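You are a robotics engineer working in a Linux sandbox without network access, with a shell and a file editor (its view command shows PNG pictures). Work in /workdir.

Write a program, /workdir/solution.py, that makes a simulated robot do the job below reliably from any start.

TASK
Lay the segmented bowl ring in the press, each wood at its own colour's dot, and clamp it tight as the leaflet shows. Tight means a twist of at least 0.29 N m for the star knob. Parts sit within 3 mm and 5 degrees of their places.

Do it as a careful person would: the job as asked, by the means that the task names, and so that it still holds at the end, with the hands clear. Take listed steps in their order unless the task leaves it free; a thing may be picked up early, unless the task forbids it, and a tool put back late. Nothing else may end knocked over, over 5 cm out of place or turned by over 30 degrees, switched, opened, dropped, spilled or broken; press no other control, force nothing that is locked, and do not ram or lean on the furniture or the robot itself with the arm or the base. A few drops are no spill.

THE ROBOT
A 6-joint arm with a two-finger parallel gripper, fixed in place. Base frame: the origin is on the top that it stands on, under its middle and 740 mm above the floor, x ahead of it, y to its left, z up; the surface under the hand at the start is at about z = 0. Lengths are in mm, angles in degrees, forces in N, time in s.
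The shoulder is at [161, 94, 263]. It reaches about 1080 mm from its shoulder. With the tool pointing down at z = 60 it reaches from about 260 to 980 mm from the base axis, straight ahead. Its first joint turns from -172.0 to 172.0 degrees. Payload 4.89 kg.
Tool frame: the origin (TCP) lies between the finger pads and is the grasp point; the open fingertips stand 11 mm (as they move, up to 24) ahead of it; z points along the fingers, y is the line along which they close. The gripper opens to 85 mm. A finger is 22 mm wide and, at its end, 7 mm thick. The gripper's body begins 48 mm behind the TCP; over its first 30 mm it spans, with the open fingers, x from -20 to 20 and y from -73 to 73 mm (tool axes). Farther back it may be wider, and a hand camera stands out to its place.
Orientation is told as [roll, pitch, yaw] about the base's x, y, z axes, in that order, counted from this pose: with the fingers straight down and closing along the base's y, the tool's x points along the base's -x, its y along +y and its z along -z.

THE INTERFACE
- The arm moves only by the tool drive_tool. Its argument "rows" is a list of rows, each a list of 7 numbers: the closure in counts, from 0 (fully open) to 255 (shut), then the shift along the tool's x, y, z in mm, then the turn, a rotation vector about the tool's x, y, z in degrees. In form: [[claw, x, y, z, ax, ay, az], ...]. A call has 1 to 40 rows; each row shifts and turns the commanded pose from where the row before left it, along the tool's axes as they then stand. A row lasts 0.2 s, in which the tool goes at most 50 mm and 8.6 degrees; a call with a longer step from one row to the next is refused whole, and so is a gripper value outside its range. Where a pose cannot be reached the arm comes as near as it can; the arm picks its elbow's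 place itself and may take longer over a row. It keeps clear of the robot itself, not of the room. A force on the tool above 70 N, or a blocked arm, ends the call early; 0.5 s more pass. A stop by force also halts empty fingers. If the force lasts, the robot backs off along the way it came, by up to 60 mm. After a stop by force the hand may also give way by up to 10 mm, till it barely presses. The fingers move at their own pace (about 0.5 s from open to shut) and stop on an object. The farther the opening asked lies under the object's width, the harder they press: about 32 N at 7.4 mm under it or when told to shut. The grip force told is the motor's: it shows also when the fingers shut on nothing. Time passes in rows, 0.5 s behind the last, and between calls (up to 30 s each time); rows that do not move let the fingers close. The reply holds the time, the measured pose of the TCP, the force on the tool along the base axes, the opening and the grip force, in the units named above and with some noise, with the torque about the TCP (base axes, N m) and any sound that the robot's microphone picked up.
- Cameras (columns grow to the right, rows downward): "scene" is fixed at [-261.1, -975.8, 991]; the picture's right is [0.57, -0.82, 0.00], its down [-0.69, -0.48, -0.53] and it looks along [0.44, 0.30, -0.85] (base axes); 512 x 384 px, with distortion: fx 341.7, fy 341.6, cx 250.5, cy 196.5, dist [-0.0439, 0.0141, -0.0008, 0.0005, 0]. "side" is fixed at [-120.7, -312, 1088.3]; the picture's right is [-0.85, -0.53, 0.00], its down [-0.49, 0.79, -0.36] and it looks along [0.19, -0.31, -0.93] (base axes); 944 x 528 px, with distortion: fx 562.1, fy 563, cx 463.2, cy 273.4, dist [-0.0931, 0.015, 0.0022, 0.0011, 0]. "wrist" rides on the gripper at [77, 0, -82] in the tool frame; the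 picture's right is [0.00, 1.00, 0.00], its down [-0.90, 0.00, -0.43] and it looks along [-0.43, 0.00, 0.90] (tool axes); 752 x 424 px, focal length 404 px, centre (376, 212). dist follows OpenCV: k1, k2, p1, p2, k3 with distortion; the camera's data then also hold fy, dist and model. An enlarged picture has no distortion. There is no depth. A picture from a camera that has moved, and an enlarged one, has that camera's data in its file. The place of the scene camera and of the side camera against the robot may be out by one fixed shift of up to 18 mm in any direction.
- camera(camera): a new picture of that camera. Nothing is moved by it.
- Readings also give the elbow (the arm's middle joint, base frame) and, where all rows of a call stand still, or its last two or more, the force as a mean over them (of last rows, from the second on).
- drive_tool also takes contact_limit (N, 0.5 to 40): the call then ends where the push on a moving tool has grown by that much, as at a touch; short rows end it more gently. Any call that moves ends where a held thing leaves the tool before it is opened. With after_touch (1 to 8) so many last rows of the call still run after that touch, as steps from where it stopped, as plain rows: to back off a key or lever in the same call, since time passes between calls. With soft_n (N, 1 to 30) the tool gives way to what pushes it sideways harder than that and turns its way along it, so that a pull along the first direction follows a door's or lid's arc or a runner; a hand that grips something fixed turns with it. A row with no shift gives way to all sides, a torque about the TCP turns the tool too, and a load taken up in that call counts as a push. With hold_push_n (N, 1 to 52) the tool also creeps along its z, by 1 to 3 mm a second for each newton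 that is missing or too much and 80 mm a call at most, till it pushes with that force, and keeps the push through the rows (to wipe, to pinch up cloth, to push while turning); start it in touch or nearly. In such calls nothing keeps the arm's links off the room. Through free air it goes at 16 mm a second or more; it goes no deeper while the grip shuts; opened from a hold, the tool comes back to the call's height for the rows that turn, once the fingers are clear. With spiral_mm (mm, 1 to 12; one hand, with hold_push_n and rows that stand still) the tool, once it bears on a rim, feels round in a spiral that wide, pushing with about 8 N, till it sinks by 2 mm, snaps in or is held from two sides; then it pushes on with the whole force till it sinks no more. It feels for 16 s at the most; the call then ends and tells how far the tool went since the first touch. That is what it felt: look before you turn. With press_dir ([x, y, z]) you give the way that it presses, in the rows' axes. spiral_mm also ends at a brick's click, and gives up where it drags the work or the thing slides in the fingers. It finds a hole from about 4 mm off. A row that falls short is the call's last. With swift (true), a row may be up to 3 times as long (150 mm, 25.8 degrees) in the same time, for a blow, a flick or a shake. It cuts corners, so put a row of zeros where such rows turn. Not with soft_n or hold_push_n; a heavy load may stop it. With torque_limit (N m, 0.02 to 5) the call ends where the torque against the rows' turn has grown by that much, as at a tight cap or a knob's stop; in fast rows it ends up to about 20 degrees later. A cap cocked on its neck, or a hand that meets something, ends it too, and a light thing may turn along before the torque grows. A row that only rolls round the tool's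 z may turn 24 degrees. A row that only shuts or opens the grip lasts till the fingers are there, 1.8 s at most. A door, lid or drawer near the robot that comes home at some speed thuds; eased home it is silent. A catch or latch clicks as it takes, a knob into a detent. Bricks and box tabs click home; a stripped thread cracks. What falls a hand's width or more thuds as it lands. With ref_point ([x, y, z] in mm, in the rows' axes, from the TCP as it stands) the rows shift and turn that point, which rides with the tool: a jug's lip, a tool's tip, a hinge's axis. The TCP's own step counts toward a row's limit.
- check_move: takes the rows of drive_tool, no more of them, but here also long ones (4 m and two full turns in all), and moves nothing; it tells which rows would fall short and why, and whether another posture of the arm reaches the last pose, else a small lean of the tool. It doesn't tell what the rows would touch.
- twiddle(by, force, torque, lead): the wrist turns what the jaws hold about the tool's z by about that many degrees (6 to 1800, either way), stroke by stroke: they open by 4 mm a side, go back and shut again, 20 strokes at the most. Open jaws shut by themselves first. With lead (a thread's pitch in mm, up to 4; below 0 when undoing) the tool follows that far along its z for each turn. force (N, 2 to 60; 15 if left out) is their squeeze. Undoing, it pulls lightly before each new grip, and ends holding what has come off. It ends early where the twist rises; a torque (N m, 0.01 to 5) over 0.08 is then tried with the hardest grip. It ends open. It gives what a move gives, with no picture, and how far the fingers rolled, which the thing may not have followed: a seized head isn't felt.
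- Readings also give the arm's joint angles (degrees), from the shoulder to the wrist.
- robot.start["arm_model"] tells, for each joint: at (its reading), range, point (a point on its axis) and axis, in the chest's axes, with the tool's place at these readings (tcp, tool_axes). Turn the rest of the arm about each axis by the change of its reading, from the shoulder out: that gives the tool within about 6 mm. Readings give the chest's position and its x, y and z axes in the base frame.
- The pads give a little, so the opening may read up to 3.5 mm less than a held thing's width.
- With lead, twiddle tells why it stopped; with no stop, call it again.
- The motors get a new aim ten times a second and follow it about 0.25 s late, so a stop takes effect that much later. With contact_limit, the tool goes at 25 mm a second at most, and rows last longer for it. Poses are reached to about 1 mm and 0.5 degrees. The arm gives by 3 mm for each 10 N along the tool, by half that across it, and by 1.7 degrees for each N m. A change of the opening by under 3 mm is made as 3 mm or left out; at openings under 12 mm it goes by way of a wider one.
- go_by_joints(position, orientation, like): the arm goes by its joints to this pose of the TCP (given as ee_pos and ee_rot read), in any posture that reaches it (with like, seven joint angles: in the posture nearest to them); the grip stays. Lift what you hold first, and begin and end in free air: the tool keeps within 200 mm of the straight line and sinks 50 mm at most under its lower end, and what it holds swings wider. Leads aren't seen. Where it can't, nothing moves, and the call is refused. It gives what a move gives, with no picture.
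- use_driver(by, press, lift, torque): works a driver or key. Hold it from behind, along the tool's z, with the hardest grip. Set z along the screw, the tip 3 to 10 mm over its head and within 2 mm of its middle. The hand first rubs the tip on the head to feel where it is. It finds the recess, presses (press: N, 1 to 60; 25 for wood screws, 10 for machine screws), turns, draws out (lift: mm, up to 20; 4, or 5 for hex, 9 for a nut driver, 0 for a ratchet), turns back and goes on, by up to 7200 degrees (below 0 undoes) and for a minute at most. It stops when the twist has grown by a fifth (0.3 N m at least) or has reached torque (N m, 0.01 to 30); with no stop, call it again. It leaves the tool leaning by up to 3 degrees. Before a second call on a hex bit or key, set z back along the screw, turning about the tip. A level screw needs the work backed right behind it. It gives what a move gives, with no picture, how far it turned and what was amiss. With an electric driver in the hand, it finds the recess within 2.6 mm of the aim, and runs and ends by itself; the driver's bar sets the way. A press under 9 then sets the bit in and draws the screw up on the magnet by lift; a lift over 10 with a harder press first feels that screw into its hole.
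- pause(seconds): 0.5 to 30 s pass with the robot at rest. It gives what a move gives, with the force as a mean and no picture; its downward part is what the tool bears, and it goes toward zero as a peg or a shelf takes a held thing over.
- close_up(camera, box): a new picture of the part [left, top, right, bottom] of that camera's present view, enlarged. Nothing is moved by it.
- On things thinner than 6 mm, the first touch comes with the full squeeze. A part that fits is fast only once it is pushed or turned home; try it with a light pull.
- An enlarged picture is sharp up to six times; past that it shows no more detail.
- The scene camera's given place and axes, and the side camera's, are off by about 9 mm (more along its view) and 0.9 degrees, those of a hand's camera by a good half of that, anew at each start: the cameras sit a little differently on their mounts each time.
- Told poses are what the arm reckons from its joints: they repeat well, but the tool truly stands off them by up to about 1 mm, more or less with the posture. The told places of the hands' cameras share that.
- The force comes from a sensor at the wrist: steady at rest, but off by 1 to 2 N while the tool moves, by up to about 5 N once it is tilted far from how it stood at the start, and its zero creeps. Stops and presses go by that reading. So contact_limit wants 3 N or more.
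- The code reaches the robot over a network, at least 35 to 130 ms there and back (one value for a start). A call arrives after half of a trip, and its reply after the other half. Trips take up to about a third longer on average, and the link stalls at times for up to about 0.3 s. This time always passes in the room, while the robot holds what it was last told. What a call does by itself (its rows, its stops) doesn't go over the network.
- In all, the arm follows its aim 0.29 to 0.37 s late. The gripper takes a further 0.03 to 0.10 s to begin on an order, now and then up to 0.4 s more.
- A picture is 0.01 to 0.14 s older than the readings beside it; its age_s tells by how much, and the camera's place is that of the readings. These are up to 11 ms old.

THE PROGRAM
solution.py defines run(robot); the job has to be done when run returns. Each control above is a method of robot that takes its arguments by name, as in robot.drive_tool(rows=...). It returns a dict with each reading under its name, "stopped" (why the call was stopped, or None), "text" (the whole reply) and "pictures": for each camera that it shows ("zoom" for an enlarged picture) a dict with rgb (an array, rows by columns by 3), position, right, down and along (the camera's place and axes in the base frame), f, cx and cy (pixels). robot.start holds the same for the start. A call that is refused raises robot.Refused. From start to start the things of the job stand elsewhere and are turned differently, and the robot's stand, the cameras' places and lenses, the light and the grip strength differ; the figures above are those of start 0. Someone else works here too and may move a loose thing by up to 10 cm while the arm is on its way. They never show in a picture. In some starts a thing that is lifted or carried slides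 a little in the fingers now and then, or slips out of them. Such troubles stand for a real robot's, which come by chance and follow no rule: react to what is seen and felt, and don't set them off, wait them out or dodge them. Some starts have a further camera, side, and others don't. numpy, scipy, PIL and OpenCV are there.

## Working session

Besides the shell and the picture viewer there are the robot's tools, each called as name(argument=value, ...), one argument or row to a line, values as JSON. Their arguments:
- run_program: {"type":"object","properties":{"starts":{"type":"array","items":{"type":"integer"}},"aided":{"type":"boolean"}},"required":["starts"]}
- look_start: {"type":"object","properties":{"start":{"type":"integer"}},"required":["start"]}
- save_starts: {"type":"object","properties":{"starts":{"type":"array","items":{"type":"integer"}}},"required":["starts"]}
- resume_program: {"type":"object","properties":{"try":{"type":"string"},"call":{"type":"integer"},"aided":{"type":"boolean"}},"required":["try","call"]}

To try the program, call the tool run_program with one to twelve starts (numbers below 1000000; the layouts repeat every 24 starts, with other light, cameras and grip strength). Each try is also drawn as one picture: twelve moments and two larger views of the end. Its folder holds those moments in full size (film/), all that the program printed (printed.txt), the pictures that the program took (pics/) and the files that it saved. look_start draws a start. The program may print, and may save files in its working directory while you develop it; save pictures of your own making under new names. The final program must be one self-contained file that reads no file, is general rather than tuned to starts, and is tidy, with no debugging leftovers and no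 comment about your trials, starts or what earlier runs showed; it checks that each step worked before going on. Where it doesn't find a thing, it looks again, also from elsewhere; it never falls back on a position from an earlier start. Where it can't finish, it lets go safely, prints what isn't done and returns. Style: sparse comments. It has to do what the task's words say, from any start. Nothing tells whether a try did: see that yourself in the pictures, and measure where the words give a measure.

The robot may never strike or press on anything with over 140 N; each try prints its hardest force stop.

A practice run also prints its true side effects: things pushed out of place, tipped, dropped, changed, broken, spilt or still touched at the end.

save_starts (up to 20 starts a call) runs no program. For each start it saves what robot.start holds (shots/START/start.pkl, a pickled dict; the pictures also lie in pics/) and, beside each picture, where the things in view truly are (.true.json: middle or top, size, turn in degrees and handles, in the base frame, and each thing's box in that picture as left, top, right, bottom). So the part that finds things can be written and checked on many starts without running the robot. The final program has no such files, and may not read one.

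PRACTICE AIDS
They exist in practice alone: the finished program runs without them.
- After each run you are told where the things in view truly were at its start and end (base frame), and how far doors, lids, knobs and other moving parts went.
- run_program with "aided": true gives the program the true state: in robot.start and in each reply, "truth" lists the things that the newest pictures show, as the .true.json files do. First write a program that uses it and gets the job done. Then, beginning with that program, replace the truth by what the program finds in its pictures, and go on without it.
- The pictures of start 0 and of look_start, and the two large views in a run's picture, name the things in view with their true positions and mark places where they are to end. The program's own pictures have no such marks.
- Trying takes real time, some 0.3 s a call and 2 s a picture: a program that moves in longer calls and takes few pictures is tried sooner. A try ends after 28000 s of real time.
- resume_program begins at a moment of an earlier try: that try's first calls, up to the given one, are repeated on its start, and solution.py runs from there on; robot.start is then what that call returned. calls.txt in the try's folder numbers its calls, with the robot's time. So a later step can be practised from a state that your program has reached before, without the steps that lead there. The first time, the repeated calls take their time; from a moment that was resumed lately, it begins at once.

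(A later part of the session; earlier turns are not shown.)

```bash
cd /workdir; cat src/d_press.py src/e_parts.py
```

```text
def spot_press(view):
    """Score and place of the best match for wood, blue channel, wooden fence and blue plate."""
    points = grid((0, 0), 1100, 3.0, PLATE_TOP + 3)
    seen = view.sees(points)
    warmth = view.sample(view.log[..., 0] - view.log[..., 2], points)
    rings = [ring_mean(warmth, seen, 3.0, *r) for r in ((15, 54), (66, 80), (87, 95), (101, 122))]
    boss, channel, fence, plate = (mean for mean, _ in rings)
    score = np.minimum.reduce([(boss - channel) / 2, (boss - plate) / 2, fence - channel, fence - plate])
    score[np.minimum.reduce([share for _, share in rings]) < 0.6] = 0
    best = np.unravel_index(np.argmax(score), score.shape)
    return float(score[best]), at_height(points[best], 0)


class Press:
    """The press: its middle, its turn and the wood that each of its twelve dots asks for."""

    def __init__(self, view, centre):
        around = heading(np.arange(0, 360, 30.0))
        shifts = grid((0, 0), 6, 1.5, 0).reshape(-1, 3)
        best = -np.inf
        for yaw in np.arange(0, 30, 0.75):
            dots = centre + shifts[:, None] + DOT_CIRCLE * heading(yaw + np.arange(0, 360, 30.0)) + PLATE_TOP * UP
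            rim, beside = (view.sample(view.log[..., 1], dots[:, :, None] + r * around) for r in (7.8, 11))
            score = np.median(rim - beside, axis=2).mean(axis=1)
            if score.max() > best:
                best, self.yaw, self.centre = score.max(), yaw, centre + shifts[score.argmax()]
        beside_screws = np.r_[40:360:90, 50:360:90]
        corners = [self.centre + 146 * heading(self.yaw + step + beside_screws) + PLATE_TOP * UP for step in (0, 30, 60)]
        warmth = [np.median(view.sample(view.log[..., 0] - view.log[..., 2], c)) for c in corners]
        self.yaw += 30 * np.argmin(warmth)
        self.woods = None

    def corners(self, margin=0.0):
        flat = self.centre + (PLATE_HALF + margin) * np.sqrt(2) * heading(self.yaw + np.arange(45, 360, 90))
        return np.r_[flat, flat + PLATE_TOP * UP]

    def bearings(self):
        return self.yaw + np.arange(0, 360, 30.0)

    def dots(self):
        return self.centre + DOT_CIRCLE * heading(self.bearings()) + PLATE_TOP * UP

    def slot(self, k):
        """Pose of a segment's middle when it lies at dot k."""
        p = self.centre + SLOT_CIRCLE * heading(self.bearings()[k])
        return at_height(p, PLATE_TOP + SEG_HEIGHT / 2), turn(self.bearings()[k] * UP)

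    def find_dots(self, view, search):
        """Pixels of the dots' middles, from the outer edges of their white rims."""
        around, green = heading(np.arange(0, 360, 12.0)), view.log[..., 1]

        def rim_contrast(middles):
            rim, beside = (view.sample(green, middles[..., None, :] + r * around[::2]) for r in (7.8, 10.8))
            return np.median(np.clip(rim - beside, -1, 1), axis=-1)

        shifts = grid((0, 0), search, 1.0, 0).reshape(-1, 1, 3)
        common = shifts[rim_contrast(self.dots() + shifts).mean(axis=1).argmax()]
        radii, found = np.arange(7.0, 11.0, 0.1), {}
        for k, middle in enumerate(self.dots() + common):
            near = grid(middle, 3, 0.5, middle[2]).reshape(-1, 3)
            middle = near[rim_contrast(near).argmax()]
            if not view.sees(middle + 11 * around).all():
                continue
            for _ in range(2):
                profile = view.sample(view.rgb[..., 1], middle + around[:, None] * radii[:, None])
                fall = cv2.GaussianBlur(-np.diff(profile, axis=1), (0, 0), 3.5, sigmaY=0.01)
                edge = radii[fall.argmax(axis=1)] + 0.05
                fit = least_squares(lambda x: edge - x[2] - around[:, :2] @ x[:2], [0, 0, DOT_RADIUS],
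                                    loss="cauchy", f_scale=0.15)
                middle = middle + [*fit.x[:2], 0]
            if np.mean(np.abs(fit.fun) < 0.35) > 0.8 and abs(fit.x[2] - DOT_RADIUS) < 0.9:
                found[k] = view.project(middle)
        return found

    def calibrate(self, sightings):
        """Fits the press's pose and the hand camera's mounting error; returns that and the misfit."""
        def misfit(x):
            self.centre, self.yaw = x[6:9], x[9]
            dots = self.dots()
            errors = [view.mount(x[:6]).project(dots[list(found)]) - list(found.values())
                      for view, found in sightings if found]
            prior = np.r_[x[:3] / 5, x[3:6] / 0.6, x[8] / 0.3] * 0.3
            return np.r_[np.concatenate(errors).ravel(), prior]

        fit = least_squares(misfit, np.r_[np.zeros(6), self.centre, self.yaw], loss="soft_l1", f_scale=0.4)
        misfit(fit.x)
        return fit.x[:6], float(np.sqrt(np.mean(fit.fun[:-7] ** 2)))

    def read_colours(self, sightings):
        patch = grid((0, 0), 3, 1.5, 0).reshape(-1, 3)
        colours = []
        for k, middle in enumerate(self.dots()):
            seen = [view.sample(view.log, middle + patch).mean(axis=0)
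                    - np.median(view.sample(view.log, self.centre + FENCE_TOP * UP + 35 * heading(self.bearings())), axis=0)
                    for view, found in sightings if k in found]
            if not seen:
                return False
            colours.append(np.median(seen, axis=0))
        red, green, _ = np.array(colours).T
        self.woods = ["padauk" if r - g > 0.55 else "maple" if g > -0.5 else "walnut" for r, g in zip(red, green)]
        return True

    def table_colour(self, view):
        points = np.concatenate([self.centre + r * heading(np.arange(0, 360, 3.0)) for r in (185, 200, 215)])
        colours = view.sample(view.log, points[view.sees(points)])
        return np.median(colours - colours[:, 1:2], axis=0) + np.median(colours[:, 1])


class Shape:
    """A rigid shape, as points along its edges with their directions and the normals of the two faces there."""

    def __init__(self, size, edges, core, hidden=()):
        self.size, self.core = np.array(size, float), np.array(core, float)
        self.points, self.tangents, self.faces = (np.concatenate(part) for part in zip(*edges))
        self.skin = np.array([*self.points, *hidden])

    def match(self, view, p, R, blur, wood=None):
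        """How well the picture shows the shape at each of the poses, from 0 to about 1."""
        rays = np.einsum("bi,bij->bj", view.p - p, R)[:, None] - self.points
        facing = (np.einsum("bni,nfi->bnf", rays, self.faces) > 0).sum(axis=2)
        used = facing.any(axis=0)
        place = lambda local: view.project(p[:, None] + local @ R.transpose(0, 2, 1))
        facing, points = facing[:, used], self.points[used]
        pixels = place(points)
        along = place(points + self.tangents[used]) - pixels
        length = np.linalg.norm(along, axis=2) + 1e-9
        across = along[..., ::-1] * [1, -1] / length[..., None]
        across *= np.sign(dot(across, place(points + self.faces[used].sum(axis=1)) - pixels))[..., None]
        across *= max(blur * view.scale(p[0]), 0.9)
        seen = np.minimum(view.at(view.open, pixels + across), view.at(view.open, pixels - across))
        outer, inner = view.at(view.smooth, pixels + across), view.at(view.smooth, pixels - across)
        step = np.linalg.norm((outer - inner)[..., :3], axis=2) / ((outer + inner)[..., 3] / 2 + 1)
        edge = step / (step + 0.15)
        outline, crease = (facing == 1) * length, (facing == 2) * length * (0.4 if blur < 1.2 else 0.0)
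        if wood is not None:
            within, beyond = view.at(view.hues[wood], pixels - across), view.at(view.hues[wood], pixels + across)
            edge = np.where(facing == 1, 0.6 * edge + 0.4 * (within - beyond), edge)
        weight = outline + crease
        score = (weight * seen * edge).sum(axis=1) / (weight * (0.75 * seen + 0.25)).sum(axis=1)
        if wood is not None:
            core = place(self.core)
            visible = view.at(view.open, core)
            score *= ((view.at(view.hues[wood], core) * visible).sum(axis=1) + 0.1) / (visible.sum(axis=1) + 0.2)
        return score


def lathe(profile, count, lobes=0.0):
    """Edges of a round body, from its profile as (radius, height) going up the outside and into the hole."""
    angles = np.arange(count) * 360.0 / count
    out, sway = heading(angles), np.radians(6 * angles)[:, None]
    profile, edges = np.array(profile, float), []
    normals = unit(np.diff(profile, axis=0))[:, ::-1] * [1, -1]
    for (radius, height), faces in zip(profile[1:-1], zip(normals[:-1], normals[1:])):
        wave = lobes if radius > 20 else 0.0
        tangents = unit(np.cross(UP, out) * radius - out * 6 * wave * np.sin(sway))
        sideways = np.cross(tangents, UP)
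        edges.append((out * (radius + wave * np.cos(sway)) + height * UP, tangents,
                      np.stack([sideways * r + UP * z for r, z in faces], 1)))
    return edges


def segment_shape():
    slant, half = (SEG_LONG - SEG_SHORT) / 2 / SEG_DEPTH, SEG_HEIGHT / 2

    def level(inset, z):
        x = SEG_DEPTH / 2 - inset
        return np.array([[sx * x, sy * ((SEG_LONG + SEG_SHORT) / 4 + sx * x * slant - inset), z]
                         for sx, sy in ((1, -1), (1, 1), (-1, 1), (-1, -1))])

    levels = [level(1, -half), level(0, 1 - half), level(0, half - 1), level(1, half)]
    walls = [unit(np.cross(np.roll(low, -1, 0) - low, high - low)) for low, high in zip(levels, levels[1:])]
    walls = [np.tile(-UP, (4, 1)), *walls, np.tile(UP, (4, 1))]
    lines = [(ring[i - 1], ring[i], walls[k][i - 1], walls[k + 1][i - 1]) for k, ring in enumerate(levels) for i in range(4)]
    lines += [(levels[1][i], levels[2][i], walls[2][i - 1], walls[2][i]) for i in range(4)]
    edges = []
    for a, b, *faces in lines:
        count = round(np.linalg.norm(b - a) / 4.5)
        t = (np.arange(count)[:, None] + 0.5) / count
        edges.append((a + t * (b - a), np.tile(unit(b - a), (count, 1)), np.tile(faces, (count, 1, 1))))
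    return Shape((SEG_DEPTH, SEG_LONG, SEG_HEIGHT), edges, list(product((-7, 7), (-12, 0, 12), (-7, 7))))


SEGMENT = segment_shape()
SHAPES = {
    "padauk": SEGMENT, "walnut": SEGMENT, "maple": SEGMENT,
    "disc": Shape((152, 152, 32), lathe([(0, -16), (76, -15.6), (76, -4.4), (0, -4)], 60)
                  + lathe([(23, 0), (23, 15.3), (22.3, 16), (6, 16), (5.4, 15)], 24),
                  55 * heading(np.arange(0, 360, 30.0)) - 4 * UP, hidden=70 * heading(np.arange(0, 360, 30.0)) - 16 * UP),
    "collar": Shape((34, 34, 10), lathe([(0, -5), (16, -5), (17, -4), (17, 4), (16, 5), (0, 5)], 36)
                    + lathe([(9, 5), (6.4, 5), (5.4, 4), (5.4, 0)], 14), 12 * heading(np.arange(0, 360, 45.0)) + 5 * UP),
    "knob": Shape((50, 50, 24), lathe([(0, 0), (23.4, 0), (23.4, 10), (0, 20)], 48, lobes=1.7)
                  + lathe([(9, 12), (6.5, 12), (5.5, 11)], 12) + lathe([(4, -11.8), (5.3, -12), (11.6, -12), (14, -11.7)], 18),
                  14 * heading(np.arange(0, 360, 45.0)) + 11 * UP),
}
WOODS = ("padauk", "walnut", "maple")


def climb(score, start, spread, blurs, count=260):
    """Cross-entropy search for the best score, which is sharpened from round to round."""
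    random = np.random.default_rng(0)
    mean, cover = np.array(start, float), np.diag(np.square(spread))
    for blur in blurs:
        tries = np.vstack([mean, random.multivariate_normal(mean, cover, count)])
        best = tries[np.argsort(-score(tries, blur))[:count // 14]]
        offsets = best - best[:8].mean(axis=0)
        mean, cover = best[:8].mean(axis=0), 0.15 * cover + 1.3 * offsets.T @ offsets / len(best)
    return mean, float(score(mean[None], blurs[-1])[0])


@dataclass(eq=False)
class Part:
    """A loose part, with the pose of its middle and how well a picture showed it there."""

    kind: str
    p: np.ndarray
    R: np.ndarray
    score: float = 0.0
    scale: float = 0.0
    astray: bool = False  # it has fallen or slid, and may lie anyhow

    @property
    def shape(self):
        return SHAPES[self.kind]

    def outline(self):
        return self.p + self.shape.skin @ self.R.T

    def bottom(self):
        return self.outline()[:, 2].min()

    def radius(self):
        return self.shape.size.max() / 2

    def top(self, up):
        """The axis that is to point upward; a segment may lie either way up, so it is the one nearer to `up`."""
        return self.R[:, 2] * (-1 if self.kind in WOODS and up @ self.R[:, 2] < 0 else 1)

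    def upright(self):
        return self.top(UP)[2] > 0.995

    def overlaps(self, other):
        return np.linalg.norm(self.p - other.p) < 0.45 * (self.shape.size[0] + other.shape.size[0])

    def refit(self, views, freedoms, blurs=(3, 2, 1.5, 1, 0.7, 0.4, 0.3), pull=0.0, colour=True):
        """The best match within the freedoms, each of them a likely (shift, turn) in the base frame."""
        freedoms, wood = np.array(freedoms, float), self.kind if colour and self.kind in WOODS else None

        def poses(x):
            return self.p + x @ freedoms[:, 0], turn(x @ freedoms[:, 1]) @ self.R

        def score(x, blur):
            return np.mean([self.shape.match(view, *poses(x), blur, wood) for view in views], axis=0) - pull * np.linalg.norm(x, axis=1)

        x, best = climb(score, np.zeros(len(freedoms)), np.ones(len(freedoms)), blurs)
        return Part(self.kind, *poses(x), best + pull * np.linalg.norm(x), views[0].scale(self.p))


def sliding(shift, spin):
    return [(shift * np.eye(3)[0], 0 * UP), (shift * np.eye(3)[1], 0 * UP), (0 * UP, spin * UP)]


def floating(shift, spin):
    return [(shift * axis, 0 * UP) for axis in np.eye(3)] + [(0 * UP, spin * axis) for axis in np.eye(3)]


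def fit_segment(view, wood, seed):
    yaws, places = np.arange(0, 360, 15.0), grid(seed, 5, 5, seed[2]).reshape(-1, 3)
    p, R = np.repeat(places, len(yaws), 0), np.tile(turn(yaws[:, None] * UP), (len(places), 1, 1))
    scores = SEGMENT.match(view, p, R, 4.0, wood).reshape(len(places), -1)
    by_yaw = scores.max(axis=0)
    tops = [k for k in np.argsort(-by_yaw) if by_yaw[k] >= max(by_yaw[k - 1], by_yaw[(k + 1) % len(yaws)])]
    starts = [Part(wood, places[scores[:, k].argmax()], R[k]) for k in tops[:3] if by_yaw[k] > 0.6 * by_yaw.max()]
    fits = [part.refit([view], sliding(2.5, 7), (3, 2, 1.5, 1)) for part in starts]
    return max(fits, key=lambda part: part.score).refit([view], sliding(0.5, 1.5), (0.7, 0.4, 0.3))


def segment_seeds(view, middle, half):
    points = grid(middle, half, 2.5, SEG_HEIGHT / 2)
    seen = view.sees(points)
    for wood in WOODS:
        image = view.sample(view.hues[wood], points) * seen
        around = ring_mean(image, seen, 2.5, 38, 48)[0]
        score = cv2.GaussianBlur(image, (0, 0), 3.2) - 0.8 * around
        yield from ((wood, points[i]) for i in peaks(score, 0.42, 11))


def round_seeds(view, kind, middle, half):
    """Places where the edges of a top view run round the part's rim and its hole."""
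    radius, z, pitch = {"disc": (76, 12, 2.5), "collar": (17, 10, 1.25), "knob": (23, 21, 1.5)}[kind]
    points = grid(middle, half, pitch, z)
    top = cv2.GaussianBlur(view.sample(view.log, points), (0, 0), 0.8)
    seen = cv2.erode(view.sees(points).astype(np.float32), np.ones((5, 5)))
    slope = (cv2.Sobel(top, -1, 0, 1) + 1j * cv2.Sobel(top, -1, 1, 0)) / 8
    lines = seen * (slope**2).sum(axis=2) / ((np.abs(slope) ** 2).sum(axis=2) + 0.002)
    score = 0.0
    for r, width, weight in ((radius, 2.5 if kind == "knob" else pitch, 1.0), (5.5, pitch, 0.5 * (kind != "disc"))):
        n = int(r / pitch) + 4
        offset = (np.arange(-n, n + 1)[:, None] + 1j * np.arange(-n, n + 1)) * pitch + 1e-6
        ring = np.abs(np.abs(offset) - r) <= width
        kernel = ring * (offset / np.abs(offset)) ** 2 / ring.sum()
        score = score + weight * sum(cv2.filter2D(np.float32(part(lines)), -1, np.float32(part(kernel)))
                                     for part in (np.real, np.imag))
    return [(score[i], at_height(points[i], SHAPES[kind].size[2] / 2)) for i in peaks(score, 0.2, 15)]


def fit_round(view, kind, seed):
    yaws = (0, 20, 40) if kind == "knob" else (0,)
    fits = [Part(kind, seed, turn(yaw * UP)).refit([view], sliding(2, 6 * (kind == "knob")), (2, 1.5, 1, 0.7, 0.4, 0.3))
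            for yaw in yaws]
    return max(fits, key=lambda part: part.score)


def find_parts(view, kinds, middle, half):
    """The loose parts that the picture shows within a square of the table."""
    found = []

    def keep(part, least):
        if part.score > least and view.sees(part.outline()).mean() > 0.7:
            if not any(part.overlaps(other) for other in found):
                found.append(part)

    for kind, least in (("disc", 0.35), ("knob", 0.6), ("collar", 0.75)):
        for strength, seed in round_seeds(view, kind, middle, half)[:6] if kind in kinds else ():
            core = seed + SHAPES[kind].core
            core = core[view.sees(core)]
            if strength > least and len(core):
                wooden = view.sample(view.coloured, core).mean()
                if wooden > 0.6 if kind == "disc" else wooden < 0.5:
                    keep(fit_round(view, kind, seed), 0.45)
    for wood, seed in segment_seeds(view, middle, half):
        if wood in kinds and all(apart(seed, other.p) > other.shape.size[0] / 2 for other in found):
            keep(fit_segment(view, wood, seed), 0.46)
    return found


def fallen_attitudes(kind):
    if kind in WOODS:
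        rests = [turn(t) for t in ((0, 0, 0), (0, 90, 0), (0, -90, 0), (25, 0, 0), (-25, 0, 0), (0, 25, 0), (0, -25, 0))]
        rests += [turn([-90, 0, 0]) @ turn([0, 0, -15])]
    else:
        rests = [turn([tilt, 0, 0]) for tilt in ((5, 45, 90, 180) if kind == "knob" else (5, 25))]
    return [turn(yaw * UP) @ rest for rest in rests for yaw in range(0, 360, 20 if kind in WOODS else 40)]


def find_fallen(views, kind, floors, guesses):
    """The best matches, in any attitude, for a part that has come down on one of these points or at a guessed pose."""
    shape, wood, starts = SHAPES[kind], kind if kind in WOODS else None, []
    if kind != "disc":
        floors = floors[np.min([view.sample(view.hues[kind], floors + 16 * UP) for view in views], axis=0) > 0.4]
    for R in fallen_attitudes(kind) if len(floors) else ():
        p = floors - (shape.skin @ R[2]).min() * UP
        scores = sum(shape.match(view, p, np.tile(R, (len(p), 1, 1)), 3.0, wood) for view in views)
        starts += [Part(kind, p[k], R, scores[k]) for k in np.argsort(-scores)[:8]]
    chosen = [Part(kind, *pose) for pose in guesses]
    for part in sorted(starts, key=lambda part: -part.score):
        if len(chosen) < 30 and sum(np.linalg.norm(part.p - other.p) < 14 for other in chosen) < 4:
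            chosen.append(part)
    fits = [part.refit(views, floating(2.5, 7), (3, 2.5, 2, 1.5, 1, 1, 0.7, 0.5, 0.4)) for part in chosen]
    return [part for part in fits
            if wood or np.mean([view.sample(view.hues[kind], part.p + shape.core @ part.R.T) for view in views]) > 0.7]
```

```bash
cd /workdir; cat src/f_room.py src/g_hold.py
```

```text
def solid(*faces):
    """A convex solid, from (normal, point) pairs, as a fixed number of planes."""
    planes = [[*normal, -normal @ point] for normal, point in faces]
    return np.array(planes + planes[:1] * (13 - len(planes)))


def post(middle, radius, top, yaw=0.0, sides=12):
    normals = heading(yaw + np.arange(sides) * 360 / sides)
    return solid((UP, top * UP), *((n, middle + radius * n) for n in normals))


@lru_cache(200)
def part_solids(part):
    if part.kind in WOODS:
        ends = [(heading(s * 105.0), np.array([SEG_DEPTH / 2, s * SEG_LONG / 2, 0])) for s in (1, -1)]
        flats = [(s * np.eye(3)[i], s * SEGMENT.size / 2) for s in (1, -1) for i in (0, 2)]
        return [solid(*((part.R @ n, part.p + part.R @ q) for n, q in ends + flats))]
    top = part.outline()[:, 2].max()
    if part.kind == "disc":
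        return [post(part.p, 76, top - 20), post(part.p, 23, top)]
    return [post(part.p, part.radius(), top)]


def hand_spheres(opening):
    """Spheres (x, y, z, radius) round the fingers, the gripper and its camera, with a margin."""
    half, tip = opening / 2, finger_reach(opening)
    knee, spheres = min(half + 22, 66), []
    for side in (1, -1):
        spheres += [(x, side * (half + y), tip - back, 1.5) for x in np.linspace(-11, 11, 6)
                    for y, back in ((0, 0), (7, 0), (13, 6), (13, 20), (0, 14))]
        spheres += [(x, side * y, z, 14) for x in (-9, 9)
                    for y, z in ((half + 5, tip - 38), (knee, tip - 48), ((knee + 58) / 2, (tip - 120) / 2), (58, -72))]
    spheres += [(0, 0, z, 48) for z in range(-78, -230, -28)]
    return np.array(spheres + [(82, 0, -92, 38), (55, 0, -112, 30)], float)


class Leaflet:
    """The leaning leaflet behind the press, found as the bright sheet at one of the plate's sides."""

    def __init__(self, views, press):
        across, up = np.linspace(-0.47, 0.47, 18) * LEAFLET_WIDTH, np.linspace(0.05, 0.7, 8)
        slope = np.array([LEAFLET_RUN, 0, LEAFLET_HEIGHT])
        rim = np.array([(0, y, 0) for y in across] + [t * slope + (0, s * LEAFLET_WIDTH / 2, 0) for s in (1, -1) for t in up])
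        inward = np.array([unit(slope)] * len(across) + [(0, -s, 0) for s in (1, -1) for _ in up])
        outward = np.array([(-1, 0, 0)] * len(across) + [(0, s, 0) for s in (1, -1) for _ in up])

        def place(x):
            R = turn(x[..., 2:] * UP)
            return press.centre + x[..., :1] * R[..., 0] + x[..., 1:2] * R[..., 1], R

        def score(x, blur):
            p, R = place(x)
            within, beyond = (p[:, None] + (rim + blur * way) @ R.transpose(0, 2, 1) for way in (inward, outward))
            total = count = 0.0
            for view in views:
                seen = view.sees(within) & view.sees(beyond)
                step = view.sample(view.log[..., 2], within) - view.sample(view.log[..., 2], beyond)
                total, count = total + (seen * np.clip(step, -0.2, 0.3)).sum(axis=1), count + seen.sum(axis=1)
            return total / (count + 2 * len(rim)) / 0.3

        tries = np.array([(a, y, press.yaw + side + yaw) for a in range(135, 300, 15) for y in range(-240, 241, 30)
                          for side in range(0, 360, 90) for yaw in (-6, 0, 6)], float)
        x, self.score = climb(score, tries[score(tries, 18).argmax()], (10, 20, 3), (14, 10, 8, 6, 4, 4, 3))
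        self.p, self.R = place(x)
        self.ahead = max(heading(press.bearings()[::3]), key=lambda way: way @ self.R[:, 0])

    def corners(self, margin):
        side = [(-margin, 0), (LEAFLET_RUN - margin, LEAFLET_HEIGHT + margin), (LEAFLET_DEPTH, LEAFLET_HEIGHT), (LEAFLET_DEPTH, 0)]
        return self.p + np.array([(x, s * (LEAFLET_WIDTH / 2 + margin), z) for x, z in side for s in (1, -1)]) @ self.R.T

    def solids(self):
        """The leaflet, and the wall that is taken to stand right behind it."""
        ahead, left = self.R[:, 0], self.R[:, 1]
        face = unit(UP * LEAFLET_RUN - ahead * LEAFLET_HEIGHT)
        ends = [(s * left, self.p + s * (LEAFLET_WIDTH / 2 + 1) * left) for s in (1, -1)]
        return [solid((face, self.p + 2 * face), (UP, (LEAFLET_HEIGHT + 8) * UP), *ends),
                solid((-self.ahead, max(self.corners(0), key=lambda p: p @ self.ahead) - 8 * self.ahead))]


class Room:
    """What is known of the table: the press, the leaflet, the loose parts and other people's things."""

    def __init__(self, kin):
        self.kin = kin
        self.press = self.axis = self.leaflet = self.clutter = self.area = None
        self.parts, self.placed, self.fallen = [], {}, []

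    def solids(self, without):
        found = [solid((UP, 0 * UP))]
        if self.press:
            centre, yaw = self.press.centre, self.press.yaw
            found += [post(centre, PLATE_HALF, PLATE_TOP, yaw, 4), post(centre, 96, FENCE_TOP, yaw),
                      post(centre, ROD_RADIUS + 8, ROD_TOP + 2)]
        if self.leaflet:
            found += self.leaflet.solids()
        return found + [s for part in [*self.parts, *self.placed.values()] if part is not without for s in part_solids(part)]

    def distance(self, points, without=None, table=True):
        """How far, at least, the points are from all that is known."""
        flat = points.reshape(-1, 3).astype(np.float32)
        least = np.full(len(flat), np.inf, np.float32)
        for planes in np.array(self.solids(without)[0 if table else 1:], np.float32):
            least = np.minimum(least, (planes[:, :3] @ flat.T + planes[:, 3:]).max(axis=0))
        if self.clutter is not None:
            corner, pitch, gaps = self.clutter
            beside = map_coordinates(gaps, (flat[:, :2] - corner).T / pitch, order=1, mode="nearest")
            least = np.minimum(least, np.maximum(beside, flat[:, 2] - CLUTTER_HEIGHT))
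        return least.reshape(points.shape[:-1])

    def clearance(self, p, R, spheres, without=None):
        """The least gap round the hand and the arm at each pose; far below zero where it is out of reach."""
        ok, arm = self.kin.solve(p, R)
        points = np.concatenate([p[:, None] + spheres[:, :3] @ R.transpose(0, 2, 1), arm], 1)
        gaps = self.distance(points, without) - np.r_[spheres[:, 3], np.full(arm.shape[1], ARM_RADIUS)]
        return np.where(ok, gaps.min(axis=1), -1000.0)

    def detours(self, start, goal, laden):
        """Lists of stops from start to goal, the shortest first; a load stays low and off the press where it can."""
        (p0, _), (p1, _) = start, goal
        centre = self.press.centre if self.press else (p0 + p1) / 2
        vias = [(p0 + p1) / 2, *(centre + r * heading(a) for r in (125, 240) for a in range(0, 360, 45))]
        heights = [min(p0[2], p1[2]) + 16, *(max(p0[2], p1[2]) + np.array([0, 30, 70, 140, 240]))]
        options = [([], 1.0)]
        for via, z, lift, square in product(vias, heights, (0, 1), (0, 1)):
            if (not lift or z > p0[2] + 1) and (not square or abs(z - p1[2]) > 1):
                last = at_height(p1, z) if z > p1[2] else at_height(via, p1[2])
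                points = [at_height(p0, z)] * lift + [at_height(via, z)] + [last] * square
                options += [(points, delay) for delay in (1.0, 8.0, 0.12)]

        def cost(option):
            points = np.array([p0, *option[0], p1])
            lengths, middles = np.linalg.norm(np.diff(points, axis=0), axis=1), (points[1:] + points[:-1]) / 2
            over = np.linalg.norm((middles - centre)[:, :2], axis=1) < 130
            return lengths @ (1 + laden * (middles[:, 2] / 100 + over)) + 15 * len(points) + 150 * (option[1] != 1)

        return (self.kin.stops(start, points, goal, delay) for points, delay in sorted(options, key=cost)[:500])

    def routes(self, start, goal, spheres, laden):
        """Routes that keep a margin from everything, except near their ends where there is less room."""
        ends, axes = map(np.array, zip(start, goal))
        gaps = self.clearance(ends, axes, spheres)

        def is_free(*stops):
            p, R = self.kin.path(stops, 14.0)
            away = np.maximum(np.linalg.norm(p[:, None] - ends, axis=2) - 30, 0)
            least = np.clip((gaps - 1 + 0.15 * away).min(axis=1), -25, MARGIN)
            return all((self.clearance(p[part], R[part], spheres) >= least[part]).all()
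                       for part in (slice(None, None, 5), slice(None)))

        for leaving, coming in product((0, 1), repeat=2):
            first, last = backed(start, 90 * leaving), backed(goal, 90 * coming)
            if gaps[1] >= 0 and (not leaving or is_free(start, first)) and (not coming or is_free(goal, last)):
                yield from ([first] * leaving + stops + [goal] * coming
                            for stops in self.detours(first, last, laden) if is_free(first, *stops))

    def mask(self, view):
        ring = self.press.centre + 100 * heading(np.arange(0, 360, 30.0)) + 45 * UP
        for corners in (self.leaflet.corners(6), self.press.corners(), ring, *(part.outline() for part in self.parts if part.astray)):
            view.hide(corners)

    def notice(self, view, middle, half):
        """Brings the loose parts up to date within a square of the table; returns those that this picture fixed."""
        kinds = [kind for kind in SHAPES if kind not in self.placed]
        unmasked = view.open.copy()
        self.mask(view)
        seen = [part for part in find_parts(view, kinds, middle, half) if (part.p - self.press.centre) @ self.axis < WORK_SPAN]
        unseen = []
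        view.open = unmasked
        for old in self.parts:
            if old.astray or np.abs(old.p - middle)[:2].max() > half or view.sees(old.outline()).mean() < 0.8:
                unseen.append(old)
                continue
            twins = [part for part in seen if part.kind == old.kind and apart(part.p, old.p) < 8]
            again = twins[0] if twins else old.refit([view], sliding(2, 4 * (old.kind not in ("disc", "collar"))))
            if again.scale < 0.8 * old.scale and again.score > 0.25:
                unseen.append(old)
            elif again.score > 0.42 and not twins:
                seen.append(again)
        self.parts = []
        for part in sorted(seen + unseen, key=lambda part: -part.astray - part.score - 0.1 * part.scale):
            if not any(part.overlaps(other) for other in self.parts):
                self.parts.append(part)
        return seen

    def notice_fallen(self, views, kind, middle, goals, least):
        """Looks round a place for a part that may lie anyhow, on top of anything that is known."""
        for view in views:
            view.hide(self.leaflet.corners(6))
        points, heights = grid(middle, 156, 6, 0).reshape(-1, 3), np.arange(1, 80, 2.0)
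        floors = ((self.distance(points[:, None] + heights[:, None] * UP) < 0) * (heights + 1)).max(axis=1)
        fits = find_fallen(views, kind, points + floors[:, None] * UP, [pose for _, pose in goals][:6 if kind in WOODS else 1])
        fits = [part for part in fits if part.score > least and (self.distance(part.p) > 3 or apart(part.p, self.press.centre) < 8)]
        if not fits:
            return None
        part = max(fits, key=lambda part: part.score - 0.06 * sum(np.linalg.norm(part.p - p) < 12 for p in self.fallen))
        self.fallen.append(part.p)
        standing = Part(kind, at_height(part.p, part.shape.size[2] / 2), turn(bearing(part.R[:, 0]) * UP)).refit(views, sliding(1.5, 4))
        part = standing if standing.score > part.score - 0.03 and part.bottom() < 5 else replace(part, astray=True)
        home = [name for name, (p, _) in goals if np.linalg.norm(p - part.p) < 3.5 and part.upright()]
        if home:
            self.placed[home[0]] = part
        else:
            self.parts.append(part)
        return part

    def map_clutter(self, views):
        """Coloured things that are no part of the job; their height isn't seen, so they count as tall."""
        pitch = 5.0
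        points = grid(self.press.centre, 800, pitch, 10.0)
        seen = np.array([view.sees(points) for view in views])
        coloured = np.array([view.sample(view.coloured, points) > 0.5 for view in views])
        taken = (seen & coloured).sum(axis=0) > 0.7 * seen.sum(axis=0)
        for part in self.parts:
            taken &= np.linalg.norm((points - part.p)[..., :2], axis=2) > part.radius() + 14
        taken = cv2.morphologyEx(taken.astype(np.uint8), cv2.MORPH_CLOSE, np.ones((3, 3)))
        _, labels, stats, _ = cv2.connectedComponentsWithStats(cv2.morphologyEx(taken, cv2.MORPH_OPEN, np.ones((2, 2))))
        taken = (labels > 0) & (stats[labels, cv2.CC_STAT_AREA] * pitch**2 > 2500)
        gaps = cv2.distanceTransform((~taken).astype(np.uint8), cv2.DIST_L2, 5) * pitch
        self.clutter = (points[0, 0, :2], pitch, gaps - pitch)

    def free_spots(self, part):
        """Roomy places on the table, between things that were seen to stand on it, the best first."""
        points = grid(self.press.centre, 600, 20, 5.0).reshape(-1, 3)
        inside = np.array([cv2.pointPolygonTest(self.area, (x, y), True) for x, y, _ in points.tolist()])
        points = points[inside > part.radius() - 15]
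        room = self.distance(points, part, table=False) - part.radius()
        high = self.distance(points + 110 * UP, part, table=False)
        reach = np.linalg.norm((points - self.kin.root)[:, :2], axis=1)
        aside = wrap(bearing(points - self.kin.root) - bearing(self.press.centre - self.kin.root))
        cost = (np.linalg.norm(points - part.p, axis=1) + 8 * np.maximum(45 - room, 0) + 3 * np.maximum(90 - high, 0)
                + 5 * np.maximum(np.abs(reach - 590) - 190, 0) + 12 * np.maximum(np.abs(aside) - 14, 0))
        spots = []
        for k in np.argsort(cost):
            if room[k] > 12 and len(spots) < 8 and all(apart(points[k], spot) > 45 for spot in spots):
                spots.append(at_height(points[k], part.shape.size[2] / 2))
        return spots


@dataclass(eq=False)
class Hold:
    """A part with the pose of the tool that grips it. Only a direct hold can set it into the press."""

    part: Part
    pose: tuple
    width: float
    opening: float
    direct: bool
    cost: float = 0.0
    bias: np.ndarray = None  # how far off the hand camera saw the part when it was gripped

    def tool_for(self, p, R):
        change = R @ self.part.R.T
        return p + change @ (self.pose[0] - self.part.p), change @ self.pose[1]

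    def standing(self, spot, R, short):
        """The tool's pose that stands the part on a spot. It may lean less by `short`, and let the part tip down."""
        z = self.tool_for(spot, R)[1][:, 2]
        R = turn(min(short, np.degrees(np.arccos(min(-z[2], 1)))) * unit(np.cross(UP, z) + 1e-9)) @ R
        return self.tool_for(at_height(spot, -(self.part.shape.skin @ R[2]).min()), R)

    def part_at(self, p, R):
        change = R @ self.pose[1].T
        return Part(self.part.kind, p + change @ (self.part.p - self.pose[0]), change @ self.part.R)

    def spheres(self):
        points = (self.part.outline()[::3] - self.pose[0]) @ self.pose[1]
        return np.r_[hand_spheres(self.width), np.c_[points, np.zeros(len(points))]]


def pinches(kind):
    """Closing axis, middle and width in the part's frame, and a cost that is 0 where the press has room for the fingers."""
    for angle in range(0, 180, 15):
        axis = heading(angle)
        if kind in WOODS and angle:
            corners = SEGMENT.skin[np.abs(SEGMENT.skin[:, 2]) < 5]
            ends = corners[np.argsort(corners @ axis)[[0, -1]]]
            yield axis, at_height(ends.mean(axis=0), 0), (ends[1] - ends[0]) @ axis, 40 if angle % 90 in (15, 75) else 70
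        else:
            yield axis, 0 * UP, 46.0 if kind == "disc" else SHAPES[kind].size[0], 0
    if kind in WOODS:
        yield UP, 0 * UP, SEG_HEIGHT, 40


def ways_to_hold(part, tilts=(0,)):
    """The fingers lean about their closing axis, which itself may be tilted; a fallen part can be stood up in them."""
    tips = {"disc": (15,), "collar": (2.5,), "knob": (6, 10)}.get(part.kind, (8, 11, 5))
    top = np.abs(part.R[2]).argmax()
    up = part.R[:, top] * np.sign(part.R[2, top])
    for (axis, middle, width, cost), side, tilt in product(pinches(part.kind), (1, -1), tilts):
        if abs(axis[top]) > 0.1:
            continue
        ahead = np.cross(up, side * part.R @ axis)
        down = turn(tilt * ahead) @ -up
        y, foot = np.cross(down, ahead), part.p + part.R @ (middle * (top == 2)) - up * part.shape.size[2] / 2
        for lean, (rank, tip), gap in product((0, 12, -12, 22, -22, 32, 42, -42, 50), enumerate(tips), (8, 4)):
            cos, sin = np.cos(np.radians(lean)), np.sin(np.radians(lean))
            x, z = ahead * cos - down * sin, down * cos + ahead * sin
            p = foot + up * (tip + 11 * abs(sin) + abs(y @ up) * width / 2) + 9 * sin * ahead - finger_reach(width) * z
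            stood = part.top(-z)
            awkward = 0 if z @ stood < -0.3 and x @ stood > -0.86 else 200 + 600 * max(z @ stood, 0)
            direct = cost == lean == tilt == 0 and part.upright() and not (part.kind in WOODS and tip < 8)
            yield Hold(part, (p, np.stack([x, y, z], -1)), width, width + 2 * gap, direct,
                       cost + 1.5 * abs(lean) + 25 * rank + 50 * (gap < 8) + awkward)


class Planner:
    """Chooses how to take a part and where to put it."""

    def __init__(self, room):
        self.room, self.kin = room, room.kin
        self.failed = []

    def goals(self, kind):
        """The places that wait for a part of this kind, each with its name and pose."""
        press = self.room.press
        if kind in WOODS:
            return [(k, press.slot(k)) for k in range(12) if press.woods[k] == kind and k not in self.room.placed]
        poses = [(press.centre + STACK[kind] * UP, turn(a * UP)) for a in range(0, 360, 30)]
        return [] if kind in self.room.placed else [(kind, pose) for pose in poses]

    def needed(self, kind):
        return len({name for name, _ in self.goals(kind)})

    def missing(self, kind):
        return self.needed(kind) > sum(part.kind == kind for part in self.room.parts)

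    def best_goal(self, hold, goals):
        """The cost of the nearest goal that the wrist can reach with this hold, and that goal."""
        p, R = map(np.array, zip(*(hold.tool_for(*pose) for _, pose in goals)))
        roll = self.kin.roll(p, R)
        cost = 0.1 * np.abs(roll - self.kin.roll(*hold.pose)) + 0.05 * np.linalg.norm(p - hold.pose[0], axis=1)
        cost[~self.kin.solve(p, R)[0] | (np.abs(roll) > self.kin.roll_limit - 2)] = np.inf
        return cost.min(), goals[cost.argmin()]

    def is_clear(self, hold, pose):
        """Whether the hand has room to come, to grip at this pose and to lift."""
        poses = [backed(pose, d) for d in (0, 7, 15, 25, 45, HOVER)] + [raised(pose, LIFT)]
        p, R = map(np.array, zip(*poses))
        return (self.room.clearance(p, R, hand_spheres(hold.opening), hold.part).min() > 0
                and self.room.clearance(p[:1], R[:1], hand_spheres(hold.width), hold.part).min() > 0)

    def holds(self, kind, now):
        """The free holds on parts of this kind, the best first."""
        parts = sorted((part for part in self.room.parts if part.kind == kind), key=lambda part: -part.score)
        parts = [part for part in parts if part.astray] or parts[:self.needed(kind)]
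        for tilts in ((0,), (10, -10)):
            holds = [hold for part in parts for hold in ways_to_hold(part, tilts)]
            yield from (hold for hold in self.ranked(holds, now) if self.is_clear(hold, hold.pose))

    def ranked(self, holds, now):
        if not holds:
            return []
        p, R = map(np.array, zip(*(hold.pose for hold in holds)))
        cost = 0.1 * np.abs(self.kin.roll(p, R) - self.kin.roll(*now))
        cost += 0.3 * np.minimum(np.linalg.norm(p - HOVER * R[..., 2] - now[0], axis=1), 60)
        for at, axes in self.failed:
            near = np.linalg.norm(p - at, axis=1) < 25
            cost += near * (100 * ((R * axes).sum(axis=(1, 2)) > 2.85) + 50 * (R[..., 2] @ axes[:, 2] > 0.99))
        goals, usable = self.goals(holds[0].part.kind), np.flatnonzero(self.kin.solve(p, R)[0])
        for k in usable:
            hold = holds[k]
            onward = self.best_goal(hold, goals)[0] if hold.direct else np.inf
            hold.direct = onward < np.inf
            cost[k] += hold.cost + min(onward, 220)
        return [holds[k] for k in usable[np.argsort(cost[usable])]]

    def handy_hold(self, part):
        """A hold that takes a part that lies so straight to the press, if there is one."""
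        goals = self.goals(part.kind)
        return next((hold for hold in ways_to_hold(part) if hold.direct and self.kin.solve(*hold.pose)[0]
                     and self.best_goal(hold, goals)[0] < np.inf), None)

    def rests(self, hold, now):
        """Poses of the tool that stand the held part upright where it is handy, each with the hold that is to follow."""
        flip = turn([180 * (hold.part.top(-hold.pose[1][:, 2]) @ hold.part.R[:, 2] < 0), 0, 0])
        for short, spot in product((0, 22, 35, 90, 102, 180), self.room.free_spots(hold.part)):
            parts = [Part(hold.part.kind, spot, turn(yaw * UP), 0.7) for yaw in range(0, 360, 30)]
            options = [(hold.standing(spot, part.R @ flip, short), part) for part in parts]
            options.sort(key=lambda option: abs(self.kin.roll(*option[0]) - self.kin.roll(*now)))
            options = ((pose, self.handy_hold(part)) for pose, part in options if self.is_clear(hold, raised(pose, 3)))
            yield from islice((option for option in options if option[1]), 2)
```

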